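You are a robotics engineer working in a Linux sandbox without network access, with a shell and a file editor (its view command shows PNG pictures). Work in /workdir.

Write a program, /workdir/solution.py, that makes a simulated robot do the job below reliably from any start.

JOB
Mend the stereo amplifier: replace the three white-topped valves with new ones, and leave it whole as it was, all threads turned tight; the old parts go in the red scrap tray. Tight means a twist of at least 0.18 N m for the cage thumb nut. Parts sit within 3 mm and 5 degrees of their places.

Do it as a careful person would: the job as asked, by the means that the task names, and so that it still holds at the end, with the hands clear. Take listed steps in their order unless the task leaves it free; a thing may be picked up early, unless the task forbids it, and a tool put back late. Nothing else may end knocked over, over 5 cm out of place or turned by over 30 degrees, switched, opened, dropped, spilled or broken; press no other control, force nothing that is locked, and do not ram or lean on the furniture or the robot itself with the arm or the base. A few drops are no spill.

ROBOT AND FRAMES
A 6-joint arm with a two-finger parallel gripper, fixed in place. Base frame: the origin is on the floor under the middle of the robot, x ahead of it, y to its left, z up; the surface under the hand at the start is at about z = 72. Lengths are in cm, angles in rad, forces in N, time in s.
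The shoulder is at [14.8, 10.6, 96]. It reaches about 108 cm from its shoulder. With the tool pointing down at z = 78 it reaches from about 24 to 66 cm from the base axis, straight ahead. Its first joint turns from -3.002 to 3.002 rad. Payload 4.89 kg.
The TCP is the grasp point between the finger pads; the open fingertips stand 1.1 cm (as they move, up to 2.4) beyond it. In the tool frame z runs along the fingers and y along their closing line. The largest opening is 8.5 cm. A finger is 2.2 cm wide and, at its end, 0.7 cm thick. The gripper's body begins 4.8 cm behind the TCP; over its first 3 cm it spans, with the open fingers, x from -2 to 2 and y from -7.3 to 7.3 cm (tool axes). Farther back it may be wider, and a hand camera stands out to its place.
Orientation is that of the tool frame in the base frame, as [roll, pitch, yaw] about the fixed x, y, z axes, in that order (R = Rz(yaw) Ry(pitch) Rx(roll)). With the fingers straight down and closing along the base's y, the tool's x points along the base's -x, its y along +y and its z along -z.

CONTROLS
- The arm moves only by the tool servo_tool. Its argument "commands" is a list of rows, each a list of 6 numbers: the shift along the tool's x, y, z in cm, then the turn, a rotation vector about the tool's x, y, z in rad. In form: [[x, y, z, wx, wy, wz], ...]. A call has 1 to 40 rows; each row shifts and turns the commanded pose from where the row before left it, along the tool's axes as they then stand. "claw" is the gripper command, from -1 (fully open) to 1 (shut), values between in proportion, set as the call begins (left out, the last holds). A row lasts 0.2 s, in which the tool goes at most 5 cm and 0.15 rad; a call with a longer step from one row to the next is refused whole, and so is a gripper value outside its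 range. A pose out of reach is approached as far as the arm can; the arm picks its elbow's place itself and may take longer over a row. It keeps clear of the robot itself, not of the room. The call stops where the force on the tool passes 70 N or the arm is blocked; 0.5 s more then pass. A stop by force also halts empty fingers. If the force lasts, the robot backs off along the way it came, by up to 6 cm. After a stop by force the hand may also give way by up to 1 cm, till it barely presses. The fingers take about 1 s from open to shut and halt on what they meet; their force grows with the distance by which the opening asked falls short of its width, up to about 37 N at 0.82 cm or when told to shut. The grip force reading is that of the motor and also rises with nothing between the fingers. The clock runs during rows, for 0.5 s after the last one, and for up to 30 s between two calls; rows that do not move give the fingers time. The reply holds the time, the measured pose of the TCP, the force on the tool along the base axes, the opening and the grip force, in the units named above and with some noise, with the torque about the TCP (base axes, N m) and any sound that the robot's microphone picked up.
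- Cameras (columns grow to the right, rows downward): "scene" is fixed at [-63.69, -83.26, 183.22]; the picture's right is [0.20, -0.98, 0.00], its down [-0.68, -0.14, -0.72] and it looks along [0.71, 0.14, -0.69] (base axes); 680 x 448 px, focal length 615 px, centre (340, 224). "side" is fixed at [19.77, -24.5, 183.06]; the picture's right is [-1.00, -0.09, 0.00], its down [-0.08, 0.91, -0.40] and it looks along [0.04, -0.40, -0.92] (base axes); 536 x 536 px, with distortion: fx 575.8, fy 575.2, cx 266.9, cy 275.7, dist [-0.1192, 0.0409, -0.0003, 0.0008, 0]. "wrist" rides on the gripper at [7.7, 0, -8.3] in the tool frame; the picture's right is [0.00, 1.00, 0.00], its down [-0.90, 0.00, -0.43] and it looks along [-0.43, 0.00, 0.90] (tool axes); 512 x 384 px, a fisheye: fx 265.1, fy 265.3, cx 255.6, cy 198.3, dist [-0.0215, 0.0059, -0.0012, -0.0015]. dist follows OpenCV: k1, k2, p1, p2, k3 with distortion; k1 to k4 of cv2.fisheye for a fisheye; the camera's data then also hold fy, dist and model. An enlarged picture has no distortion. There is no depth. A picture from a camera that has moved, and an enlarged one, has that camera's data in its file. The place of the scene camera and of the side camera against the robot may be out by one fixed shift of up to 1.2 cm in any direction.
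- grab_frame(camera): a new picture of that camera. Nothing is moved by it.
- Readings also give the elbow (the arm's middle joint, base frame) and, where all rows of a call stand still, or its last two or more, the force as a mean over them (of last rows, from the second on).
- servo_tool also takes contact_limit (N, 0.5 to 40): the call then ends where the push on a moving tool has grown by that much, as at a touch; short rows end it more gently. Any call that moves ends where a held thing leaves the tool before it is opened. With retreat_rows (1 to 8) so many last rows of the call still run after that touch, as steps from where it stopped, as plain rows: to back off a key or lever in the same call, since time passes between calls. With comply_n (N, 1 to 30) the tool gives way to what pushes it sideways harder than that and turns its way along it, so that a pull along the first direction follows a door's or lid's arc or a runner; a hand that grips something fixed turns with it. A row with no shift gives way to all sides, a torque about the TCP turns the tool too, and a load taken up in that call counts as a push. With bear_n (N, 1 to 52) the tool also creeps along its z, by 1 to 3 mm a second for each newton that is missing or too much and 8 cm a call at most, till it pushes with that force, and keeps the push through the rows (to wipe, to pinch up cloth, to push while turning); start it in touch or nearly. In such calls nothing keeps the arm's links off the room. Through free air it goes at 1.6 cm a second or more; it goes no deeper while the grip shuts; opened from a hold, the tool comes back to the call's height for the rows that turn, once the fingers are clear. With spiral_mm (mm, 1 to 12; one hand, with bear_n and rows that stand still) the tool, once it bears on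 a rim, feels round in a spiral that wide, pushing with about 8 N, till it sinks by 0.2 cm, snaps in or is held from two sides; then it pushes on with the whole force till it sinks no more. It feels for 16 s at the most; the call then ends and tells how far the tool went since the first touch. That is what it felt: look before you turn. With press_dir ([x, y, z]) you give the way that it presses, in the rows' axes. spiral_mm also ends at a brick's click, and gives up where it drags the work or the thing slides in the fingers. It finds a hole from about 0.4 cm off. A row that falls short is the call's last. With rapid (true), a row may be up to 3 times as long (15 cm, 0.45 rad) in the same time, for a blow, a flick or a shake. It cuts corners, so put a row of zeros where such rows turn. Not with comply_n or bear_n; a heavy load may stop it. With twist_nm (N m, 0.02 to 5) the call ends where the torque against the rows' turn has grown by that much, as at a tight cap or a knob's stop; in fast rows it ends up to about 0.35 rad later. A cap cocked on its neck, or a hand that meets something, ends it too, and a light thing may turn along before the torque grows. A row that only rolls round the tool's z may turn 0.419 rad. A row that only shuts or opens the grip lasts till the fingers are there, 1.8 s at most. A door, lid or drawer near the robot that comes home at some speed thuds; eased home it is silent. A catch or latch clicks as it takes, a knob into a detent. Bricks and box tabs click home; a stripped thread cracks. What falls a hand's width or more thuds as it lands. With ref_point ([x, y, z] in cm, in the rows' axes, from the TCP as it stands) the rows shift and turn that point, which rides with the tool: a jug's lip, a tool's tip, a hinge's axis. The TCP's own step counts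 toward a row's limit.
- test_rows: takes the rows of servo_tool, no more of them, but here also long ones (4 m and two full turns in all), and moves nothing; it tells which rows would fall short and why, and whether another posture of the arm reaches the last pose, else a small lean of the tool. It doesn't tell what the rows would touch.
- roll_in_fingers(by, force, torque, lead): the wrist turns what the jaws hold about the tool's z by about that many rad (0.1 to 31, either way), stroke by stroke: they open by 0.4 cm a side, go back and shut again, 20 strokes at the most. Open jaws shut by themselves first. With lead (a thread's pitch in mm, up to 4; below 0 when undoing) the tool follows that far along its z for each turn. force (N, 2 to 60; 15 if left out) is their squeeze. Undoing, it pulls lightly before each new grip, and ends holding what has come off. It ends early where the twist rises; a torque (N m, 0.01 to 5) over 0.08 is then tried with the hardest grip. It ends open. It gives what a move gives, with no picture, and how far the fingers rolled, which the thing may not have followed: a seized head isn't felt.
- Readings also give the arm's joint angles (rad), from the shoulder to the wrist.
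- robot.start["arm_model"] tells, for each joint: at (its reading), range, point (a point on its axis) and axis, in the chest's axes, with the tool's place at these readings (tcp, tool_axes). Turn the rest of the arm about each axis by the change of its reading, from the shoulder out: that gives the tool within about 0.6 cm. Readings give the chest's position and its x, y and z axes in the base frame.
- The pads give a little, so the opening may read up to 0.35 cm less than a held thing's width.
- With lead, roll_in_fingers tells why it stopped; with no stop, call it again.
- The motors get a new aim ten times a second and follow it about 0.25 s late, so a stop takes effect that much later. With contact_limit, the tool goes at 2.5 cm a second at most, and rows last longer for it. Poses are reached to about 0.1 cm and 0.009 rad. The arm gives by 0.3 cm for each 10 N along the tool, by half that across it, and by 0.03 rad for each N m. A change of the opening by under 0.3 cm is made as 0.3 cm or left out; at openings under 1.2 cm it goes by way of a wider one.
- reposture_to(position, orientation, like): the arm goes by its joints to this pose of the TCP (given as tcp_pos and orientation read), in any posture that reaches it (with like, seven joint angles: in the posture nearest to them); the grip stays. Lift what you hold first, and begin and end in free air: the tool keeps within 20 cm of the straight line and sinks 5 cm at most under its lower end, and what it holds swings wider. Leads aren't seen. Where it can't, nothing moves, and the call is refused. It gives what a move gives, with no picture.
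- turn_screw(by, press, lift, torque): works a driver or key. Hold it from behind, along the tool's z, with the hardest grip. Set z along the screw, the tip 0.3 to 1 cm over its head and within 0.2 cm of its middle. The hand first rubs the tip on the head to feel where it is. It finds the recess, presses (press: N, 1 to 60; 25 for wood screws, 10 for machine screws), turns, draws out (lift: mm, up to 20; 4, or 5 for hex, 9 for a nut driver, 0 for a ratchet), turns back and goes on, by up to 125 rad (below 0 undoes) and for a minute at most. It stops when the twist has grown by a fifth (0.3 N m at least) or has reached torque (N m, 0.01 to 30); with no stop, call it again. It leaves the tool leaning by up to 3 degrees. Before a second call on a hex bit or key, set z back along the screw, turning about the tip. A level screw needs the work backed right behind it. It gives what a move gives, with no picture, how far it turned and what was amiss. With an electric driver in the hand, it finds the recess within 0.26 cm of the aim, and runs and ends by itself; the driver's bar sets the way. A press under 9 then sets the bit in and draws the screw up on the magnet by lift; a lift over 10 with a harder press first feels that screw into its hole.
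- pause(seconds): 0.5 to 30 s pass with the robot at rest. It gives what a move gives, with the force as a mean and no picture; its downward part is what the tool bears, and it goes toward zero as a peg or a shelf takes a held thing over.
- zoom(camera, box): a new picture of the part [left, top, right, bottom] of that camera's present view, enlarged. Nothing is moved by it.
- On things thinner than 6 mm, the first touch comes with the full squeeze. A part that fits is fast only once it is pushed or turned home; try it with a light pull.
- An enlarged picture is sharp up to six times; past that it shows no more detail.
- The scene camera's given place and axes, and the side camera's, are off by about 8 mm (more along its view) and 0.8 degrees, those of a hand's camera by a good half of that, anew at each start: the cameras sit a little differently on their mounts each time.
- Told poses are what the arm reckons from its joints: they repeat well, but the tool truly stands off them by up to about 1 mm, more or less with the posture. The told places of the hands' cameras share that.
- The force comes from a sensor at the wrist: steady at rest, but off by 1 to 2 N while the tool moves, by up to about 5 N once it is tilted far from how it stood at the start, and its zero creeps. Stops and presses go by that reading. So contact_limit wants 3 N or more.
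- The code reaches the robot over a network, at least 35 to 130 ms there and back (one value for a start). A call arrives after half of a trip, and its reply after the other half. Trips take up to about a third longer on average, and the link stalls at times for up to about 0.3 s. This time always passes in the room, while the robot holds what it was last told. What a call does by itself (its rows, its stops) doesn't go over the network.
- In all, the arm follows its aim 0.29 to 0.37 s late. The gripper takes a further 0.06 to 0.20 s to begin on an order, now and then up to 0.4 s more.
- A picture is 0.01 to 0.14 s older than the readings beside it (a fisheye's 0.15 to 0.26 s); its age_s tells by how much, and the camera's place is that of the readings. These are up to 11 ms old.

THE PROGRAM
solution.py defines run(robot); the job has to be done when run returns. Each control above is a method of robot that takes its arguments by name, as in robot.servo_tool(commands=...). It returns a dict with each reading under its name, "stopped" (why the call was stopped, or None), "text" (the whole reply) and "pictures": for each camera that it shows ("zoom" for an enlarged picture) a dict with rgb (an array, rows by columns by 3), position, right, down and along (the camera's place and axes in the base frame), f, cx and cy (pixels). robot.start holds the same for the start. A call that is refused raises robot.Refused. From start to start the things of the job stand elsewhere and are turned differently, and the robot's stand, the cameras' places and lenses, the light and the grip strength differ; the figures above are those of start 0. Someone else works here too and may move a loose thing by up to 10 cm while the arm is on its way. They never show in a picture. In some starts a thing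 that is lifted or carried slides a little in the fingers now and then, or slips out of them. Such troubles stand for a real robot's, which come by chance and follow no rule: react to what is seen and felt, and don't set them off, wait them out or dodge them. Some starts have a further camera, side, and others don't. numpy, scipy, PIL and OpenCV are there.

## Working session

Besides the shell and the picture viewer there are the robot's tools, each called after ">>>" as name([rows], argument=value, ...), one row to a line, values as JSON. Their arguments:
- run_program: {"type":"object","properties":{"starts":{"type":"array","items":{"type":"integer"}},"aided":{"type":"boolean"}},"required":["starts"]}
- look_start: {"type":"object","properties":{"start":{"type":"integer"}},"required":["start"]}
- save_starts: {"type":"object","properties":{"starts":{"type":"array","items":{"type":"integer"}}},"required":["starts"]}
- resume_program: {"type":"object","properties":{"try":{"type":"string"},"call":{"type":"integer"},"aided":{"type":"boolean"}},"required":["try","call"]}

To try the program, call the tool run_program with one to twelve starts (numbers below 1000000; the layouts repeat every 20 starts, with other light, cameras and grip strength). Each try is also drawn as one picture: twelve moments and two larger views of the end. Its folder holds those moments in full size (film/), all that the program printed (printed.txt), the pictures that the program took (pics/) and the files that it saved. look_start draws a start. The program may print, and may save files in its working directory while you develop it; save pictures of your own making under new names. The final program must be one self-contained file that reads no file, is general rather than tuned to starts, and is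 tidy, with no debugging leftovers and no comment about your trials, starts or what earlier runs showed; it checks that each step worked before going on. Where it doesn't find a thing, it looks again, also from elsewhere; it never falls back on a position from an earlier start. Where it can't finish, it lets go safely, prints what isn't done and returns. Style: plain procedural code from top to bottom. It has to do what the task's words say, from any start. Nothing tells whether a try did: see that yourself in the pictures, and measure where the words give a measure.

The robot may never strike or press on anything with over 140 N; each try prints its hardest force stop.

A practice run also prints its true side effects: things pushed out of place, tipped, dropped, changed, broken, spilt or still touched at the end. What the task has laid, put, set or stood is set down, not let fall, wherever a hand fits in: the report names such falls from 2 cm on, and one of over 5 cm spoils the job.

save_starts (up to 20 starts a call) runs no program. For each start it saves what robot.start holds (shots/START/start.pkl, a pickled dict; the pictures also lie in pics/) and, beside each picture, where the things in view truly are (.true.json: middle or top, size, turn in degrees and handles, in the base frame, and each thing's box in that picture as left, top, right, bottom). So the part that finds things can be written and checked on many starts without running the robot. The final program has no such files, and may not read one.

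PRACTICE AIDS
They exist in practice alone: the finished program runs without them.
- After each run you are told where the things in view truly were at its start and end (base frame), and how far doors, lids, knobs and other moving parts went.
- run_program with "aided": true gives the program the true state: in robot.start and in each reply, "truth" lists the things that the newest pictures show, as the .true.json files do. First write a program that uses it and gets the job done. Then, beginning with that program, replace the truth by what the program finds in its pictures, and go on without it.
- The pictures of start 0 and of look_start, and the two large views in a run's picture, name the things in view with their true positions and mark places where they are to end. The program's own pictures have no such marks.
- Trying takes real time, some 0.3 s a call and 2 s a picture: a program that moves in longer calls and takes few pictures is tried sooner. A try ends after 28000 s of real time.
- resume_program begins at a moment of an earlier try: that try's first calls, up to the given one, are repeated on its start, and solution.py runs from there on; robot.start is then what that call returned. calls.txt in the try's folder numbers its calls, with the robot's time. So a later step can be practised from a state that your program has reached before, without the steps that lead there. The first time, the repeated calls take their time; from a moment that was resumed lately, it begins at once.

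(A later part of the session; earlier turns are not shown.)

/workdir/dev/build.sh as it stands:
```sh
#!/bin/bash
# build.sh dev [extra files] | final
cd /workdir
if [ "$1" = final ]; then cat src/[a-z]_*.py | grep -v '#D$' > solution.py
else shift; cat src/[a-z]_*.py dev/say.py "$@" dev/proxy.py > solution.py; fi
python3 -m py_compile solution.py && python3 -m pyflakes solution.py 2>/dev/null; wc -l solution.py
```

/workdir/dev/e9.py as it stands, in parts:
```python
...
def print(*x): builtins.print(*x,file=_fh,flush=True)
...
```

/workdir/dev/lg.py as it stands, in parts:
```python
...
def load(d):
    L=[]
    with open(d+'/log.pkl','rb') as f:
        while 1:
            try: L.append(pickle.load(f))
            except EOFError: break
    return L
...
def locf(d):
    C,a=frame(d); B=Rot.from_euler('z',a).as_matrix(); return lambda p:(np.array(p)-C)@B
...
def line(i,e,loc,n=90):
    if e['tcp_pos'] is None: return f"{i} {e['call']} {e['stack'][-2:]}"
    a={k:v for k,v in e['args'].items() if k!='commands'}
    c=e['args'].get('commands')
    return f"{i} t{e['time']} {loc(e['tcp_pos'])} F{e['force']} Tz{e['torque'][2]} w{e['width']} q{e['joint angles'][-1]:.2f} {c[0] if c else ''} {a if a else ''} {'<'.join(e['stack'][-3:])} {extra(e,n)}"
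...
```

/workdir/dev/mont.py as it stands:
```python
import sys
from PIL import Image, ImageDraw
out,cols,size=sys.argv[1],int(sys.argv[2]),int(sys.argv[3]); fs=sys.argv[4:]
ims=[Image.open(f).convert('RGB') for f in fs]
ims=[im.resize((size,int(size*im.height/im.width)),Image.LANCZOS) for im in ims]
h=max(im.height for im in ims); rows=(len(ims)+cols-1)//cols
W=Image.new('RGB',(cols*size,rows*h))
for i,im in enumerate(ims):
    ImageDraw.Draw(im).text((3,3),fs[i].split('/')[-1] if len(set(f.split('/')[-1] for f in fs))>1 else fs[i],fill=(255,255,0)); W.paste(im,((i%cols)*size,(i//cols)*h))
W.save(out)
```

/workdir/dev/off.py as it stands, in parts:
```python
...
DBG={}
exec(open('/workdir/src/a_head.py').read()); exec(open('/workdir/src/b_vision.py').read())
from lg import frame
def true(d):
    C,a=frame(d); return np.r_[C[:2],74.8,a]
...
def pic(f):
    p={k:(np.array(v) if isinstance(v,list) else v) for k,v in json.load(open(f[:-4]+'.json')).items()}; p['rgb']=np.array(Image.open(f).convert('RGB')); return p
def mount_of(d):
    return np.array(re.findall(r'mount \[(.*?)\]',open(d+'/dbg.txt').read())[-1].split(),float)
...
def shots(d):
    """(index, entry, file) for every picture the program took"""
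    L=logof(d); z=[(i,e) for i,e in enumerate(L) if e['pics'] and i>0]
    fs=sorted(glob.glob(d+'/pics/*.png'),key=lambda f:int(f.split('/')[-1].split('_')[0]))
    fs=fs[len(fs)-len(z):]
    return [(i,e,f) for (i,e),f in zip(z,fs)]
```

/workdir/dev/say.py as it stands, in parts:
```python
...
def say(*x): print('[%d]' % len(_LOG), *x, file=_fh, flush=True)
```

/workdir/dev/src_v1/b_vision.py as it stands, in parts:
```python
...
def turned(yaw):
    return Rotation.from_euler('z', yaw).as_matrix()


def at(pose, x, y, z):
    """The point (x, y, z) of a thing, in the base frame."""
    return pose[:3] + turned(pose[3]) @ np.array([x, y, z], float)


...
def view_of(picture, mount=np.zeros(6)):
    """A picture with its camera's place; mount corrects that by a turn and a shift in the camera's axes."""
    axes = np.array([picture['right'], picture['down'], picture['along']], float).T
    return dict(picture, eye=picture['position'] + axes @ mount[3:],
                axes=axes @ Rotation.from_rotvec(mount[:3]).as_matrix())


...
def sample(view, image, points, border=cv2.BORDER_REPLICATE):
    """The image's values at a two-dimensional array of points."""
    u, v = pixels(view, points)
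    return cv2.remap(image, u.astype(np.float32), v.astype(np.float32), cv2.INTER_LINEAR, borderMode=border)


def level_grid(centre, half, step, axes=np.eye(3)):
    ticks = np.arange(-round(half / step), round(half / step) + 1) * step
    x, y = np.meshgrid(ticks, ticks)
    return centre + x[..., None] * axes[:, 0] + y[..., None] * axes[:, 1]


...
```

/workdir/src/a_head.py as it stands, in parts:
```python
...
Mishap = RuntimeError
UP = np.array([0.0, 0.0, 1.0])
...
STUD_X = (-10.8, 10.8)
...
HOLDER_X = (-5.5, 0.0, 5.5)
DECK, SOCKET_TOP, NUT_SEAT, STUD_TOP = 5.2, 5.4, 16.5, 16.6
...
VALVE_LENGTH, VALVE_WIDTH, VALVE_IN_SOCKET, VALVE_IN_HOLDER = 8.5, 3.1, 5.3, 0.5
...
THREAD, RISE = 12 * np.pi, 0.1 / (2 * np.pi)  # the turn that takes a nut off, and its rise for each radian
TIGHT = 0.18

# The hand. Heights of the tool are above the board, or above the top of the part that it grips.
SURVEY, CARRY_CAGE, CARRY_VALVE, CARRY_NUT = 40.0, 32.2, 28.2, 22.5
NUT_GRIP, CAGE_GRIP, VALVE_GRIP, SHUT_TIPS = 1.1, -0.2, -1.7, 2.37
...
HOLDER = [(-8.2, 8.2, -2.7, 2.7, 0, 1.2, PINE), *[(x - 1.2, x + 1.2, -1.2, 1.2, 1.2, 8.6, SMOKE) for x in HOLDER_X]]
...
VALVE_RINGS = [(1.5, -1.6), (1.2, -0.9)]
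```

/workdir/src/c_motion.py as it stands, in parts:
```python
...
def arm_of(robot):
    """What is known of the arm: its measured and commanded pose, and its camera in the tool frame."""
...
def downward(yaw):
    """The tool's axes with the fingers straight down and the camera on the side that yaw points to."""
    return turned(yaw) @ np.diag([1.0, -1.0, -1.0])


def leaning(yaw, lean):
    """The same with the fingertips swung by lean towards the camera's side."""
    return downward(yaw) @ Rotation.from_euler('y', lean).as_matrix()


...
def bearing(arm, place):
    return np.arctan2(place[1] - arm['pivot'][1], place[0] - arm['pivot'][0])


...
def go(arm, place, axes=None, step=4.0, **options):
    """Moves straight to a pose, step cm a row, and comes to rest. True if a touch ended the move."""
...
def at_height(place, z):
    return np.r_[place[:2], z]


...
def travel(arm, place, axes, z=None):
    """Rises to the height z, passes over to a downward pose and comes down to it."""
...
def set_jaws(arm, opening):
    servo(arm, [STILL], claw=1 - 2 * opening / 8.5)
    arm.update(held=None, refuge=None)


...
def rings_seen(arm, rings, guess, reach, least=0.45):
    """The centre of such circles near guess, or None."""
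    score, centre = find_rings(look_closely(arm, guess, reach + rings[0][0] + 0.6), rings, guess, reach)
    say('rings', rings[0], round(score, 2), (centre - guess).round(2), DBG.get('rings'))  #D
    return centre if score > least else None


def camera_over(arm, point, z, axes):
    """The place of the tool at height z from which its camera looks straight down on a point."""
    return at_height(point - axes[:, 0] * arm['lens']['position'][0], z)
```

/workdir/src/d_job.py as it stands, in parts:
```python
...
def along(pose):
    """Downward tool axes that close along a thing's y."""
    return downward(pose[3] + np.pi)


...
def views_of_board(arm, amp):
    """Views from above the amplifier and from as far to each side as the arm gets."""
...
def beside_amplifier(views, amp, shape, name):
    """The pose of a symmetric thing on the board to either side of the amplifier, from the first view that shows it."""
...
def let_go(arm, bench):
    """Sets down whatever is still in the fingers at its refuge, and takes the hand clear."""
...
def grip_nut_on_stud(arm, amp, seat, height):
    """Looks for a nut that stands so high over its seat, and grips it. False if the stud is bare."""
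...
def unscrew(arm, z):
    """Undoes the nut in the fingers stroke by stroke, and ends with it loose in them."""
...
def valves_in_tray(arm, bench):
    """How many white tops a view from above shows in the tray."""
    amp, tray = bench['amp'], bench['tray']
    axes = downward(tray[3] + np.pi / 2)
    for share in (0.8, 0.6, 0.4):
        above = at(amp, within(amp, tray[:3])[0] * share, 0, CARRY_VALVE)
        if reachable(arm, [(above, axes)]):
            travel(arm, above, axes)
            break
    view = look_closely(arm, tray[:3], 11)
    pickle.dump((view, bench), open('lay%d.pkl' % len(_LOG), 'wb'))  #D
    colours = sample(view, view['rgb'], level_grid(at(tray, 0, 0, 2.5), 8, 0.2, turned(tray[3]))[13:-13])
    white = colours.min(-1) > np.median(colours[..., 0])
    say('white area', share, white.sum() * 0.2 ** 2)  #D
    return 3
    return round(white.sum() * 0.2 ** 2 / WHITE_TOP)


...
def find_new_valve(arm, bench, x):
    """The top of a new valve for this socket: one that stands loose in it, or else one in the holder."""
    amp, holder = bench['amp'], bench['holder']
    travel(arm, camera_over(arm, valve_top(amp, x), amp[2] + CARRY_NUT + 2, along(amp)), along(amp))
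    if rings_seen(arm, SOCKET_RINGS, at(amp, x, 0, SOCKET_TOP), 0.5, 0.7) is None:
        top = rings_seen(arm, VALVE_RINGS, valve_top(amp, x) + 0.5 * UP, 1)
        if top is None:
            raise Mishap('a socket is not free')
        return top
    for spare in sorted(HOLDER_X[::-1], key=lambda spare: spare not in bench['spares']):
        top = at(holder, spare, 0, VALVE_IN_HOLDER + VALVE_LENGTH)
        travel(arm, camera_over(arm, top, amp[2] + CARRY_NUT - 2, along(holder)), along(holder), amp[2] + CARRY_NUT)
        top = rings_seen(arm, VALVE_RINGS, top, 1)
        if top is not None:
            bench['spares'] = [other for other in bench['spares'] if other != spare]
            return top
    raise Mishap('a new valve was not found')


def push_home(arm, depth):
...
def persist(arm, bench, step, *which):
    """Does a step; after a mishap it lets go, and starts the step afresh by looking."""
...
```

```bash
cd /workdir && python3 - <<'E'
p='src/d_job.py'; s=open(p).read()
def rep(a,b):
    global s
    assert s.count(a)==1,(s.count(a),a); s=s.replace(a,b)
rep("    return 3\n","")
rep("    pickle.dump((view, bench), open('lay%d.pkl' % len(_LOG), 'wb'))  #D\n","")
rep("""    for spare in sorted(HOLDER_X[::-1], key=lambda spare: spare not in bench['spares']):
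        top = at(holder, spare, 0, VALVE_IN_HOLDER + VALVE_LENGTH)
        travel(arm, camera_over(arm, top, amp[2] + CARRY_NUT - 2, along(holder)), along(holder), amp[2] + CARRY_NUT)
        top = rings_seen(arm, VALVE_RINGS, top, 1)
        if top is not None:
            bench['spares'] = [other for other in bench['spares'] if other != spare]
            return top
    raise Mishap('a new valve was not found')
""","""    for spare in sorted(HOLDER_X[::-1], key=lambda spare: spare not in bench['spares']):
        top = at(holder, spare, 0, VALVE_IN_HOLDER + VALVE_LENGTH)
        travel(arm, camera_over(arm, top, amp[2] + CARRY_NUT - 2, along(holder)), along(holder), amp[2] + CARRY_NUT)
        top = rings_seen(arm, VALVE_RINGS, top, 1)
        if top is not None:
            bench['spares'] = [other for other in bench['spares'] if other != spare]
            return top
    bench['holder'] = beside_amplifier(views_of_board(arm, amp), amp, HOLDER, 'the holder with the new valves')
    raise Mishap('a new valve was not found')
""")
open(p,'w').write(s)
p='src/a_head.py'; s=open(p).read()
rep("TIGHT = 0.18\n","TIGHT = 0.18\nWHITE_TOP = 4.2  # the least area that the top of a lying valve shows from above\n")
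open(p,'w').write(s)
E
cat > dev/e17.py <<'E'


def run(robot):
    arm, bench = arm_of(robot), {}
    rng = np.random.default_rng(int(abs(sum(robot.start['pictures']['wrist']['position'])) * 1000))
    persist(arm, bench, survey_bench)
    amp = bench['amp']
    seat = at(amp, STUD_X[0], 0, NUT_SEAT)
    grip_nut_on_stud(arm, amp, seat, 0)
    try:
        unscrew(arm, seat[2] + NUT_GRIP)
        a = rng.uniform(0, 6.28)
        go(arm, arm['aim'] + turned(a) @ [rng.uniform(.3, .8), 0, 0])
    except Mishap:
        pass
    set_jaws(arm, 5)
    robot.pause(seconds=2)
    say('DROPPED 0')
    let_go(arm, bench)
    try:
        persist(arm, bench, remove_nut, 0)
        persist(arm, bench, take_nut, 0)
        go(arm, arm['aim'] + 12 * UP)
        yaw = amp[3] + np.pi * 0 + np.pi / 2
        travel(arm, at(amp, rng.uniform(-24, -19), -7, 14), downward(bearing(arm, arm['aim'])))
        go(arm, at_height(arm['aim'], amp[2] + 6), leaning(bearing(arm, arm['aim']), rng.uniform(0.3, 1.0)))
        set_jaws(arm, 6)
        robot.pause(seconds=3)
        say('DROPPED 1')
        let_go(arm, bench)
        persist(arm, bench, fit_nut, 0)
        print('recovered')
    except Mishap as m:
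        print('FAILED', m)
E
dev/build.sh dev dev/e17.py
```

```text
1293 solution.py
```

>>> run_program(starts=[57,48,55,41,46,52,42,51,44,45], aided=true)

```text
start 57: the program ran to its end; ended at 330 s after 370 calls; force stops 0; side effects: none; picture: runs/022_start57/film.png
truly, at the start (base frame, cm): valve cage middle [15.6, -53.7, 86.4], turned -135.0 degrees; mirror-topped valve middle [48.1, -37.5, 79.6], turned -135.0 degrees; mirror-topped valve middle [44.2, -41.4, 79.6], turned -135.0 degrees; mirror-topped valve middle [13.9, -55.4, 84.4], turned -135.0 degrees; mirror-topped valve middle [40.3, -45.2, 79.6], turned -135.0 degrees; cage thumb nut middle [23.2, -46.1, 90.6], turned -135.0 degrees; cage thumb nut middle [7.9, -61.4, 90.6], turned -135.0 degrees; white-topped valve middle [20.4, -48.9, 84.4], turned -135.0 degrees; white-topped valve middle [17.2, -52.1, 84.4], turned -135.0 degrees; white-topped valve middle [10.7, -58.6, 84.4], turned -135.0 degrees; scrap top [2.5, -83.1, 75.2], turned -135.0 degrees; stereo amplifier middle [18.0, -56.2, 83.1], turned -135.0 degrees
truly, at the end (base frame, cm): valve cage middle [15.6, -53.7, 86.4], turned -135.0 degrees; mirror-topped valve middle [48.1, -37.5, 79.6], turned -135.0 degrees; mirror-topped valve middle [44.2, -41.4, 79.6], turned -135.0 degrees; mirror-topped valve middle [13.9, -55.4, 84.4], turned -135.0 degrees; mirror-topped valve middle [40.3, -45.2, 79.6], turned -135.0 degrees; cage thumb nut middle [27.7, -43.4, 76.3], turned -158.0 degrees; cage thumb nut middle [7.9, -61.4, 90.6], turned -135.0 degrees; white-topped valve middle [20.5, -48.9, 84.4], turned -135.0 degrees; white-topped valve middle [17.2, -52.1, 84.4], turned -135.0 degrees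; white-topped valve middle [10.7, -58.6, 84.4], turned -135.0 degrees; scrap top [2.5, -83.1, 75.2], turned -135.0 degrees; stereo amplifier middle [18.0, -56.2, 83.1], turned -135.0 degrees; beige repair board middle [17.7, -55.9, 74.0], turned -135.0 degrees; blue lead plug middle [61.3, -26.4, 72.7], turned 137.0 degrees; blue lead plug middle [66.3, -31.3, 72.7], turned -46.0 degrees; leaflet middle [41.0, -78.7, 85.3], turned -141.0 degrees
mishap remove_nut (0,) the fingers do not hold the part
mishap remove_nut (0,) the fingers do not hold the part
mishap remove_nut (0,) the fingers do not hold the part
mishap remove_nut (0,) the fingers do not hold the part
mishap remove_nut (0,) the fingers do not hold the part
FAILED the fingers do not hold the part

start 48: the program ran to its end; ended at 228 s after 135 calls; force stops 0; side effects: va nut is still touched; picture: runs/022_start48/film.png
truly, at the start (base frame, cm): valve cage middle [36.8, -60.8, 86.4], turned -135.0 degrees; mirror-topped valve middle [69.3, -44.5, 79.6], turned -135.0 degrees; mirror-topped valve middle [65.4, -48.4, 79.6], turned -135.0 degrees; mirror-topped valve middle [35.2, -62.4, 84.4], turned -135.0 degrees; mirror-topped valve middle [61.5, -52.3, 79.6], turned -135.0 degrees; cage thumb nut middle [44.4, -53.2, 90.6], turned -135.0 degrees; cage thumb nut middle [29.1, -68.4, 90.6], turned -135.0 degrees; white-topped valve middle [41.7, -55.9, 84.4], turned -135.0 degrees; white-topped valve middle [38.4, -59.2, 84.4], turned -135.0 degrees; white-topped valve middle [31.9, -65.7, 84.4], turned -135.0 degrees; scrap top [23.7, -90.2, 75.2], turned -135.0 degrees
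truly, at the end (base frame, cm): valve cage middle [36.8, -60.8, 86.4], turned -135.0 degrees; mirror-topped valve middle [69.3, -44.5, 79.6], turned -135.0 degrees; mirror-topped valve middle [65.4, -48.4, 79.6], turned -135.0 degrees; mirror-topped valve middle [35.1, -62.4, 84.4], turned -135.0 degrees; mirror-topped valve middle [61.5, -52.3, 79.6], turned -135.0 degrees; cage thumb nut middle [44.8, -42.3, 87.1], turned 95.0 degrees; cage thumb nut middle [29.1, -68.4, 90.6], turned -135.0 degrees; white-topped valve middle [41.7, -55.9, 84.4], turned -135.0 degrees; white-topped valve middle [38.4, -59.2, 84.4], turned -135.0 degrees; white-topped valve middle [31.9, -65.7, 84.4], turned -135.0 degrees; scrap top [23.7, -90.2, 75.2], turned -135.0 degrees; stereo amplifier middle [39.2, -63.3, 83.1], turned -135.0 degrees; beige repair board middle [38.9, -62.9, 74.0], turned -135.0 degrees; blue lead plug middle [82.5, -33.4, 72.7], turned 137.0 degrees; leaflet middle [62.6, -81.5, 85.3], turned -140.0 degrees
FAILED a place is out of reach

start 55: the program ran to its end; ended at 518 s after 300 calls; force stops 0; side effects: none; picture: runs/022_start55/film.png
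truly, at the start (base frame, cm): valve cage middle [60.8, 29.7, 86.4], turned -45.0 degrees; mirror-topped valve middle [44.5, 62.2, 79.6], turned -45.0 degrees; mirror-topped valve middle [48.4, 58.3, 79.6], turned -45.0 degrees; mirror-topped valve middle [62.4, 28.1, 84.4], turned -45.0 degrees; mirror-topped valve middle [52.3, 54.4, 79.6], turned -45.0 degrees; cage thumb nut middle [53.2, 37.3, 90.6], turned -45.0 degrees; cage thumb nut middle [68.4, 22.1, 90.6], turned -45.0 degrees; white-topped valve middle [55.9, 34.6, 84.4], turned -45.0 degrees; white-topped valve middle [59.2, 31.3, 84.4], turned -45.0 degrees; white-topped valve middle [65.7, 24.8, 84.4], turned -45.0 degrees; scrap top [90.2, 16.6, 75.2], turned -45.0 degrees
truly, at the end (base frame, cm): valve cage middle [60.8, 29.7, 86.4], turned -45.0 degrees; mirror-topped valve middle [44.5, 62.2, 79.6], turned -46.0 degrees; mirror-topped valve middle [48.4, 58.3, 79.6], turned -45.0 degrees; mirror-topped valve middle [62.4, 28.1, 84.4], turned -45.0 degrees; mirror-topped valve middle [52.3, 54.4, 79.6], turned -45.0 degrees; cage thumb nut middle [53.2, 37.3, 90.6], turned 62.0 degrees; cage thumb nut middle [68.4, 22.1, 90.6], turned -45.0 degrees; white-topped valve middle [55.9, 34.6, 84.4], turned -45.0 degrees; white-topped valve middle [59.2, 31.3, 84.4], turned -45.0 degrees; white-topped valve middle [65.7, 24.8, 84.4], turned -45.0 degrees; scrap top [90.2, 16.6, 75.2], turned -45.0 degrees; stereo amplifier middle [63.3, 32.2, 83.1], turned -45.0 degrees; beige repair board middle [62.9, 31.8, 74.0], turned -45.0 degrees; leaflet middle [81.0, 54.3, 85.3], turned -43.0 degrees
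mishap take_nut (0,) a nut has moved
recovered

start 41: the program ran to its end; ended at 328 s after 185 calls; force stops 0; side effects: va nut is still touched; picture: runs/022_start41/film.png
truly, at the start (base frame, cm): valve cage middle [29.7, -46.7, 86.4], turned -135.0 degrees; mirror-topped valve middle [62.2, -30.4, 79.6], turned -135.0 degrees; mirror-topped valve middle [58.3, -34.3, 79.6], turned -135.0 degrees; mirror-topped valve middle [28.1, -48.3, 84.4], turned -135.0 degrees; mirror-topped valve middle [54.5, -38.2, 79.6], turned -135.0 degrees; cage thumb nut middle [37.3, -39.0, 90.6], turned -135.0 degrees; cage thumb nut middle [22.1, -54.3, 90.6], turned -135.0 degrees; white-topped valve middle [34.6, -41.8, 84.4], turned -135.0 degrees; white-topped valve middle [31.3, -45.0, 84.4], turned -135.0 degrees; white-topped valve middle [24.8, -51.5, 84.4], turned -135.0 degrees; scrap top [16.6, -76.0, 75.2], turned -135.0 degrees; polishing cloth middle [-23.8, -92.3, 74.0], its own corners [[-23.0, -95.4, 72.4], [-22.3, -102.5, 72.2], [-20.8, -89.0, 72.1], [-23.7, -79.7, 72.1]], 22% lying open
truly, at the end (base frame, cm): valve cage middle [29.7, -46.7, 86.4], turned -135.0 degrees; mirror-topped valve middle [62.2, -30.4, 79.6], turned -135.0 degrees; mirror-topped valve middle [58.3, -34.3, 79.6], turned -135.0 degrees; mirror-topped valve middle [28.1, -48.3, 84.4], turned -135.0 degrees; mirror-topped valve middle [54.5, -38.2, 79.6], turned -135.0 degrees; cage thumb nut middle [40.0, -26.5, 87.0], turned 153.0 degrees; cage thumb nut middle [22.1, -54.3, 90.6], turned -135.0 degrees; white-topped valve middle [34.6, -41.8, 84.4], turned -135.0 degrees; white-topped valve middle [31.3, -45.0, 84.4], turned -135.0 degrees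; white-topped valve middle [24.8, -51.5, 84.4], turned -135.0 degrees; scrap top [16.6, -76.0, 75.2], turned -135.0 degrees; stereo amplifier middle [32.2, -49.1, 83.1], turned -135.0 degrees; beige repair board middle [31.8, -48.8, 74.0], turned -135.0 degrees; blue lead plug middle [75.5, -19.3, 72.7], turned 137.0 degrees; blue lead plug middle [80.4, -24.2, 72.7], turned -46.0 degrees
truly, parts that move: badge press plunger slides from 0 (shut) to 31 (open) mm: -0 at the start, -0 to -0 on the way, -0 at the end
FAILED a place is out of reach

start 46: the program ran to its end; ended at 317 s after 185 calls; force stops 0; side effects: va nut is still touched; picture: runs/022_start46/film.png
truly, at the start (base frame, cm): valve cage middle [22.6, -46.7, 86.4], turned -135.0 degrees; mirror-topped valve middle [55.2, -30.4, 79.6], turned -135.0 degrees; mirror-topped valve middle [51.3, -34.3, 79.6], turned -135.0 degrees; mirror-topped valve middle [21.0, -48.3, 84.4], turned -135.0 degrees; mirror-topped valve middle [47.4, -38.2, 79.6], turned -135.0 degrees; cage thumb nut middle [30.3, -39.0, 90.6], turned -135.0 degrees; cage thumb nut middle [15.0, -54.3, 90.6], turned -135.0 degrees; white-topped valve middle [27.5, -41.8, 84.4], turned -135.0 degrees; white-topped valve middle [24.3, -45.0, 84.4], turned -135.0 degrees; white-topped valve middle [17.8, -51.5, 84.4], turned -135.0 degrees; scrap top [9.6, -76.0, 75.2], turned -135.0 degrees; stereo amplifier middle [25.1, -49.1, 83.1], turned -135.0 degrees
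truly, at the end (base frame, cm): valve cage middle [22.6, -46.7, 86.4], turned -135.0 degrees; mirror-topped valve middle [55.2, -30.4, 79.6], turned -135.0 degrees; mirror-topped valve middle [51.3, -34.3, 79.6], turned -135.0 degrees; mirror-topped valve middle [21.0, -48.3, 84.4], turned -135.0 degrees; mirror-topped valve middle [47.4, -38.2, 79.6], turned -135.0 degrees; cage thumb nut middle [32.9, -26.5, 87.0], turned 93.0 degrees; cage thumb nut middle [15.0, -54.3, 90.6], turned -135.0 degrees; white-topped valve middle [27.5, -41.8, 84.4], turned -135.0 degrees; white-topped valve middle [24.3, -45.0, 84.4], turned -135.0 degrees; white-topped valve middle [17.8, -51.5, 84.4], turned -135.0 degrees; scrap top [9.6, -76.0, 75.2], turned -135.0 degrees; stereo amplifier middle [25.1, -49.1, 83.1], turned -135.0 degrees; beige repair board middle [24.8, -48.8, 74.0], turned -135.0 degrees; blue lead plug middle [68.4, -19.3, 72.7], turned 137.0 degrees; blue lead plug middle [73.3, -24.2, 72.7], turned -46.0 degrees
FAILED a place is out of reach

start 52: the program ran to its end; ended at 306 s after 179 calls; force stops 0; side effects: va nut is still touched; picture: runs/022_start52/film.png
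truly, at the start (base frame, cm): valve cage middle [19.1, -57.3, 86.4], turned -135.0 degrees; mirror-topped valve middle [51.6, -41.0, 79.6], turned -135.0 degrees; mirror-topped valve middle [47.7, -44.9, 79.6], turned -135.0 degrees; mirror-topped valve middle [17.5, -58.9, 84.4], turned -135.0 degrees; mirror-topped valve middle [43.9, -48.8, 79.6], turned -135.0 degrees; cage thumb nut middle [26.7, -49.6, 90.6], turned -135.0 degrees; cage thumb nut middle [11.5, -64.9, 90.6], turned -135.0 degrees; white-topped valve middle [24.0, -52.4, 84.4], turned -135.0 degrees; white-topped valve middle [20.7, -55.6, 84.4], turned -135.0 degrees; white-topped valve middle [14.2, -62.2, 84.4], turned -135.0 degrees; scrap top [6.0, -86.6, 75.2], turned -135.0 degrees; stereo amplifier middle [21.6, -59.7, 83.1], turned -135.0 degrees
truly, at the end (base frame, cm): valve cage middle [19.1, -57.3, 86.4], turned -135.0 degrees; mirror-topped valve middle [51.6, -41.0, 79.6], turned -136.0 degrees; mirror-topped valve middle [47.7, -44.9, 79.6], turned -135.0 degrees; mirror-topped valve middle [17.5, -58.9, 84.4], turned -135.0 degrees; mirror-topped valve middle [43.9, -48.8, 79.6], turned -135.0 degrees; cage thumb nut middle [26.2, -39.4, 87.1], turned -43.0 degrees; cage thumb nut middle [11.5, -64.9, 90.6], turned -135.0 degrees; white-topped valve middle [24.0, -52.4, 84.4], turned -135.0 degrees; white-topped valve middle [20.7, -55.6, 84.4], turned -135.0 degrees; white-topped valve middle [14.2, -62.1, 84.4], turned -135.0 degrees; scrap top [6.0, -86.6, 75.2], turned -135.0 degrees; stereo amplifier middle [21.6, -59.7, 83.1], turned -135.0 degrees; beige repair board middle [21.2, -59.4, 74.0], turned -135.0 degrees; blue lead plug middle [64.8, -29.9, 72.7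], turned 137.0 degrees; leaflet middle [40.4, -80.6, 85.3], turned -134.0 degrees
FAILED a place is out of reach

start 42: the program ran to its end; ended at 256 s after 156 calls; force stops 0; side effects: va nut is still touched; picture: runs/022_start42/film.png
truly, at the start (base frame, cm): valve cage middle [26.2, -64.3, 86.4], turned -135.0 degrees; mirror-topped valve middle [58.7, -48.1, 79.6], turned -135.0 degrees; mirror-topped valve middle [54.8, -52.0, 79.6], turned -135.0 degrees; mirror-topped valve middle [24.5, -66.0, 84.4], turned -135.0 degrees; mirror-topped valve middle [50.9, -55.9, 79.6], turned -135.0 degrees; cage thumb nut middle [33.8, -56.7, 90.6], turned -135.0 degrees; cage thumb nut middle [18.5, -72.0, 90.6], turned -135.0 degrees; white-topped valve middle [31.1, -59.5, 84.4], turned -135.0 degrees; white-topped valve middle [27.8, -62.7, 84.4], turned -135.0 degrees; white-topped valve middle [21.3, -69.2, 84.4], turned -135.0 degrees; scrap top [13.1, -93.7, 75.2], turned -135.0 degrees
truly, at the end (base frame, cm): valve cage middle [26.2, -64.3, 86.4], turned -135.0 degrees; mirror-topped valve middle [58.7, -48.1, 79.6], turned -135.0 degrees; mirror-topped valve middle [54.8, -52.0, 79.6], turned -135.0 degrees; mirror-topped valve middle [24.6, -66.0, 84.4], turned -135.0 degrees; mirror-topped valve middle [50.9, -55.9, 79.6], turned -135.0 degrees; cage thumb nut middle [38.4, -42.6, 86.6], turned 124.0 degrees; cage thumb nut middle [18.5, -72.0, 90.6], turned -135.0 degrees; white-topped valve middle [31.1, -59.5, 84.4], turned -135.0 degrees; white-topped valve middle [27.8, -62.7, 84.4], turned -135.0 degrees; white-topped valve middle [21.3, -69.2, 84.4], turned -135.0 degrees; scrap top [13.1, -93.7, 75.2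], turned -135.0 degrees; stereo amplifier middle [28.7, -66.8, 83.1], turned -135.0 degrees; beige repair board middle [28.3, -66.5, 74.0], turned -135.0 degrees; blue lead plug middle [71.9, -37.0, 72.7], turned 137.0 degrees; blue lead plug middle [76.9, -41.9, 72.7], turned -46.0 degrees
FAILED a place is out of reach

start 51: the program ran to its end; ended at 301 s after 173 calls; force stops 0; side effects: va nut is still touched; picture: runs/022_start51/film.png
truly, at the start (base frame, cm): valve cage middle [26.2, -50.2, 86.4], turned -135.0 degrees; mirror-topped valve middle [58.7, -33.9, 79.6], turned -135.0 degrees; mirror-topped valve middle [54.8, -37.8, 79.6], turned -135.0 degrees; mirror-topped valve middle [24.5, -51.8, 84.4], turned -135.0 degrees; mirror-topped valve middle [50.9, -41.7, 79.6], turned -135.0 degrees; cage thumb nut middle [33.8, -42.6, 90.6], turned -135.0 degrees; cage thumb nut middle [18.5, -57.8, 90.6], turned -135.0 degrees; white-topped valve middle [31.1, -45.3, 84.4], turned -135.0 degrees; white-topped valve middle [27.8, -48.6, 84.4], turned -135.0 degrees; white-topped valve middle [21.3, -55.1, 84.4], turned -135.0 degrees; scrap top [13.1, -79.5, 75.2], turned -135.0 degrees; blue lead plug middle [71.9, -22.8, 72.7], turned 137.0 degrees
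truly, at the end (base frame, cm): valve cage middle [26.2, -50.2, 86.4], turned -135.0 degrees; mirror-topped valve middle [58.7, -33.9, 79.6], turned -135.0 degrees; mirror-topped valve middle [54.8, -37.8, 79.6], turned -135.0 degrees; mirror-topped valve middle [24.5, -51.8, 84.4], turned -135.0 degrees; mirror-topped valve middle [50.9, -41.7, 79.6], turned -135.0 degrees; cage thumb nut middle [38.1, -28.5, 86.2], turned 18.0 degrees; cage thumb nut middle [18.5, -57.8, 90.6], turned -135.0 degrees; white-topped valve middle [31.0, -45.3, 84.4], turned -135.0 degrees; white-topped valve middle [27.8, -48.6, 84.4], turned -135.0 degrees; white-topped valve middle [21.3, -55.1, 84.4], turned -135.0 degrees; scrap top [13.1, -79.5, 75.2], turned -135.0 degrees; stereo amplifier middle [28.6, -52.7, 83.1], turned -135.0 degrees; beige repair board middle [28.3, -52.3, 74.0], turned -135.0 degrees; blue lead plug middle [71.9, -22.8, 72.7], turned 137.0 degrees; blue lead plug middle [76.9, -27.8, 72.7], turned -46.0 degrees
FAILED a place is out of reach

start 44: the program ran to its end; ended at 547 s after 372 calls; force stops 0; side effects: none; picture: runs/022_start44/film.png
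truly, at the start (base frame, cm): valve cage middle [33.2, -57.3, 86.4], turned -135.0 degrees; mirror-topped valve middle [65.8, -41.0, 79.6], turned -135.0 degrees; mirror-topped valve middle [61.9, -44.9, 79.6], turned -135.0 degrees; mirror-topped valve middle [31.6, -58.9, 84.4], turned -135.0 degrees; mirror-topped valve middle [58.0, -48.8, 79.6], turned -135.0 degrees; cage thumb nut middle [40.9, -49.6, 90.6], turned -135.0 degrees; cage thumb nut middle [25.6, -64.9, 90.6], turned -135.0 degrees; white-topped valve middle [38.1, -52.4, 84.4], turned -135.0 degrees; white-topped valve middle [34.9, -55.6, 84.4], turned -135.0 degrees; white-topped valve middle [28.4, -62.1, 84.4], turned -135.0 degrees; scrap top [20.2, -86.6, 75.2], turned -135.0 degrees
truly, at the end (base frame, cm): valve cage middle [33.2, -57.3, 86.4], turned -135.0 degrees; mirror-topped valve middle [65.8, -41.0, 79.6], turned -135.0 degrees; mirror-topped valve middle [61.9, -44.9, 79.6], turned -135.0 degrees; mirror-topped valve middle [31.6, -58.9, 84.4], turned -135.0 degrees; mirror-topped valve middle [58.0, -48.8, 79.6], turned -137.0 degrees; cage thumb nut middle [47.0, -38.9, 76.2], turned -141.0 degrees; cage thumb nut middle [25.6, -64.9, 90.6], turned -135.0 degrees; white-topped valve middle [38.1, -52.4, 84.4], turned -135.0 degrees; white-topped valve middle [34.9, -55.6, 84.4], turned -135.0 degrees; white-topped valve middle [28.4, -62.1, 84.4], turned -135.0 degrees; scrap top [20.2, -86.6, 75.2], turned -135.0 degrees; stereo amplifier middle [35.7, -59.7, 83.1], turned -135.0 degrees; beige repair board middle [35.4, -59.4, 74.0], turned -135.0 degrees; blue lead plug middle [79.0, -29.9, 72.7], turned 137.0 degrees; leaflet middle [58.2, -79.7, 85.3], turned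 -142.0 degrees; blue lead plug middle [83.9, -34.8, 72.7], turned -46.0 degrees
mishap take_nut (0,) a nut has moved
mishap fit_nut (0,) the fingers do not hold the part
mishap fit_nut (0,) the fingers do not hold the part
mishap fit_nut (0,) the fingers do not hold the part
mishap fit_nut (0,) the fingers do not hold the part
mishap fit_nut (0,) the fingers do not hold the part
FAILED the fingers do not hold the part

start 45: the program ran to its end; ended at 205 s after 135 calls; force stops 0; side effects: none; picture: runs/022_start45/film.png
truly, at the start (base frame, cm): valve cage middle [22.6, -60.8, 86.4], turned -135.0 degrees; mirror-topped valve middle [55.2, -44.5, 79.6], turned -135.0 degrees; mirror-topped valve middle [51.3, -48.4, 79.6], turned -135.0 degrees; mirror-topped valve middle [21.0, -62.4, 84.4], turned -135.0 degrees; mirror-topped valve middle [47.4, -52.3, 79.6], turned -135.0 degrees; cage thumb nut middle [30.3, -53.2, 90.6], turned -135.0 degrees; cage thumb nut middle [15.0, -68.4, 90.6], turned -135.0 degrees; white-topped valve middle [27.5, -55.9, 84.4], turned -135.0 degrees; white-topped valve middle [24.3, -59.2, 84.4], turned -135.0 degrees; white-topped valve middle [17.7, -65.7, 84.4], turned -135.0 degrees; scrap top [9.5, -90.2, 75.2], turned -135.0 degrees; stereo amplifier middle [25.1, -63.3, 83.1], turned -135.0 degrees; beige repair board middle [24.7, -62.9, 74.0], turned -135.0 degrees
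truly, at the end (base frame, cm): valve cage middle [22.6, -60.8, 86.4], turned -135.0 degrees; mirror-topped valve middle [55.2, -44.5, 79.6], turned -135.0 degrees; mirror-topped valve middle [51.3, -48.4, 79.6], turned -135.0 degrees; mirror-topped valve middle [21.0, -62.4, 84.4], turned -135.0 degrees; mirror-topped valve middle [47.4, -52.3, 79.6], turned -135.0 degrees; cage thumb nut middle [25.4, -48.1, 75.5], turned 95.0 degrees; cage thumb nut middle [15.0, -68.4, 90.6], turned -135.0 degrees; white-topped valve middle [27.5, -55.9, 84.4], turned -135.0 degrees; white-topped valve middle [24.3, -59.2, 84.4], turned -135.0 degrees; white-topped valve middle [17.7, -65.7, 84.4], turned -135.0 degrees; scrap top [9.5, -90.2, 75.2], turned -135.0 degrees; stereo amplifier middle [25.1, -63.3, 83.1], turned -135.0 degrees; beige repair board middle [24.7, -62.9, 74.0], turned -135.0 degrees; leaflet middle [47.3, -83.4, 85.3], turned -130.0 degrees
mishap remove_nut (0,) there is no room for the hand at a nut
mishap remove_nut (0,) there is no room for the hand at a nut
mishap remove_nut (0,) there is no room for the hand at a nut
mishap remove_nut (0,) there is no room for the hand at a nut
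mishap remove_nut (0,) there is no room for the hand at a nut
FAILED there is no room for the hand at a nut
```

```bash
cd /workdir && python3 - <<'E' | cut -c1-260
import sys,glob; sys.path.insert(0,'dev')
from lg import *
for d in sorted(glob.glob('runs/022_start*')):
    L=load(d); loc=locf(d); out=[]
    for i,e in enumerate(L):
        if e['call']=='pause':
            for j in range(i,len(L)):
                t=[t for t in L[j].get('truth',[]) if 'nut' in t['name'] and np.linalg.norm(loc(t['centre'])-[10.8,0,90.6])>.5]
                if t and j>i+4: out.append((loc(t[0]['centre']).round(1).tolist(),t[0]['tilt'])); break
    t=open(d+'/dbg.txt').read()
    import re
    print(d[-2:],out,re.findall(r'room (.*)',t),re.findall(r'overturned (\w+)',t)[:8], 'tiles',t.count('tile'))
E
python3 - <<'E'
import sys; sys.path.insert(0,'/workdir/dev')
from off import *
import subprocess
fs=[]
for d in ['/workdir/runs/022_start57','/workdir/runs/022_start44','/workdir/runs/022_start45']:
    s=[f for i,e,f in shots(d) if len(e['stack'])>1 and (e['stack'][1].startswith('find_nut') or any('pinch_nut' in x for x in e['stack']))]
    fs+=s[-3:]
subprocess.run(['python3','/workdir/dev/mont.py','/workdir/v/m.png','3','330']+fs)
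E
```

```text
41 [([-11.8, -8.3, 75.5], 180)] ['-1.57 [-0.26]', '1.35 [-0.61  0.96]', '-1.57 [0.]', '-1.57 [0.]'] ['False', 'True', 'True', 'True', 'False', 'False'] tiles 2
42 [([-18.3, -3.4, 75.5], 0)] ['-2.07 [-0.26]', '-1.57 [0.]', '-1.57 [0.]'] ['False', 'True', 'False', 'False', 'False'] tiles 2
44 [([-6.7, 1.3, 90.6], 180), ([-22.7, -3.3, 76.2], 90)] ['-1.32 [0.]', '1.21 [-0.61  0.96]', '-1.57 [0.]', '-1.57 [0.]', '-1.57 [-0.26]', '-1.57 [0.]', '-1.57 [0.]', '-1.57 [0.]', '-1.57 [0.]', '-1.57 [0.]', '-1.57 [0.]'] ['True', 'True', 'True', 'False', 'Fa
45 [([-10.9, -7.0, 75.5], 180)] ['for the hand at a nut None', 'for the hand at a nut None', 'for the hand at a nut None', 'for the hand at a nut None', 'for the hand at a nut None'] ['True', 'True', 'True', 'True', 'True', 'True'] tiles 1
46 [([-13.0, -8.4, 75.5], 180)] ['-1.57 [-0.26]', '1.01 [-0.61  0.96]', '-1.57 [0.]', '-1.57 [0.]'] ['True', 'True', 'True', 'True', 'False', 'False'] tiles 2
48 [([-8.5, -10.0, 75.5], 0)] ['-1.57 [0.]', '-1.57 [0.]'] ['True', 'True', 'False', 'False'] tiles 2
51 [([-28.7, -2.7, 75.5], 180)] ['2.23 [-0.61  0.96]', '-1.57 [0.]', '-1.57 [0.]'] ['False', 'True', 'True', 'True', 'False', 'False'] tiles 11
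52 [([-7.0, 1.4, 90.6], 180)] ['-1.32 [0.]', '2.02 [-0.61  0.96]', '-1.57 [0.]', '-1.57 [0.]'] ['False', 'True', 'True', 'False', 'False'] tiles 1
55 [([-8.0, 3.2, 90.6], 180), ([-20.4, -5.9, 75.5], 0)] ['-1.57 [0.]', '2.02 [-0.61  0.96]', '-1.57 [0.]', '-1.57 [0.]', '-1.57 [-0.26]', '-1.57 [0.]', '-1.57 [0.]'] ['True', 'True', 'True', 'True', 'False', 'False', 'False', 'False'] tiles 6
57 [([-15.9, 1.3, 76.3], 127)] ['-1.57 [0.]', '-1.57 [0.]', '-1.57 [0.]', '-1.57 [0.]', '-1.57 [0.]'] ['True', 'True', 'True', 'True', 'False', 'True', 'True', 'True'] tiles 129
```

View /workdir/v/m.png

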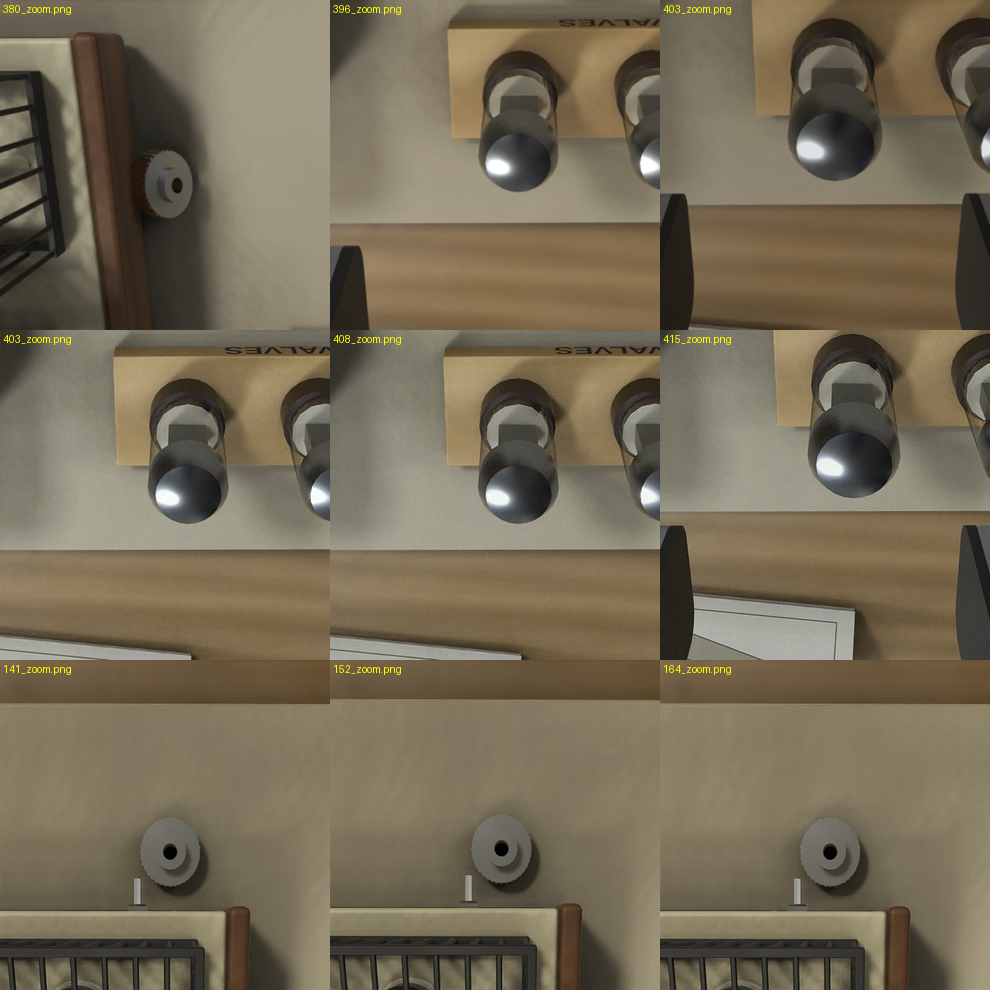

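```bash
cd /workdir && grep -B1 -A1 "\] overturned" runs/022_start57/dbg.txt | grep -v "^--" | head -24 | cut -c1-100; python3 - <<'E'
import sys; sys.path.insert(0,'/workdir/dev')
from off import *
import subprocess
d='/workdir/runs/021_start57'; m=mount_of(d); amp=true(d)
fs=[]
for i,e,f in shots(d):
    if 'wrist' in f and any('views_of_board' in s for s in e['stack']):
        v=view_of(pic(f),m); g=level_grid(at(amp,0,-4,2.6),16,0.025,turned(amp[3]))[500:780]
        im=sample(v,v['rgb'],g)[::-1].copy()
        for x in range(-14,15,2):
            u=int((x+16)/.025); cv2.line(im,(u,0),(u,12),(255,255,0),1); cv2.putText(im,str(x),(u-8,26),0,.4,(255,255,0))
        for y in (-4,-5,-6,-7):
            w=im.shape[0]-1-int((y+4+16)/.025-500); cv2.line(im,(0,w),(20,w),(255,255,0),1); cv2.putText(im,str(y),(22,w+4),0,.4,(255,255,0))
        fs.append(im)
sc=pic('/workdir/shots/17/pics/'+[x for x in sorted(__import__('os').listdir('/workdir/shots/17/pics')) if x.endswith('scene.png')][0])
v=view_of(sc); xs,zs=np.meshgrid(np.arange(-16,16.01,.025),np.arange(6,-1,-.025))
g=amp[:3]+np.stack([xs,np.full_like(xs,-4.4),zs],-1)@turned(amp[3]).T
fs.append(sample(v,v['rgb'],g))
Image.fromarray(np.vstack([f[:,:1280] for f in fs])).save('/workdir/v/m.png')
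E
```

```text
[107] rings (1.4, 0) 0.28 [ 0.79 -0.73  0.  ] [np.float64(1.388)]
[111] overturned True
[111] nut 0.26 [-10.76   2.07  16.5 ]
[112] tile [-11.  -0.   1.] 0.5 [-10.8   3.1  -1.4]
[113] overturned True
[113] nut 0.33 [-10.7    2.48  -1.4 ]
[115] tile [-11.   8.   1.] 0.5 [-10.8   3.1  -1.4]
[116] overturned True
[116] nut 0.32 [-10.72   2.5   -1.4 ]
[119] tile [-3.  8.  1.] 0.46 [-3.8  4.2  6.6]
[120] overturned True
[120] nut 0.32 [-3.77  4.13  6.6 ]
[134] tile [-27.  16.   1.] 0.41 [-25.1  13.5  -1.4]
[137] overturned False
[137] nut 0.29 [-10.6   -0.37  16.5 ]
[138] tile [-8. -0.  1.] 0.5 [-12.9   3.1  -1.4]
[139] overturned True
[139] nut 0.36 [-12.43   2.53  -1.4 ]
[140] tile [-16.  -0.   1.] 0.48 [-12.9   3.1  -1.4]
[141] overturned True
[141] nut 0.37 [-12.43   2.51  -1.4 ]
[146] tile [0. 0. 1.] 0.5 [-0.2 -1.7 -1.4]
[147] overturned True
[147] nut 0.31 [-0.29 -1.69 -1.4 ]
```

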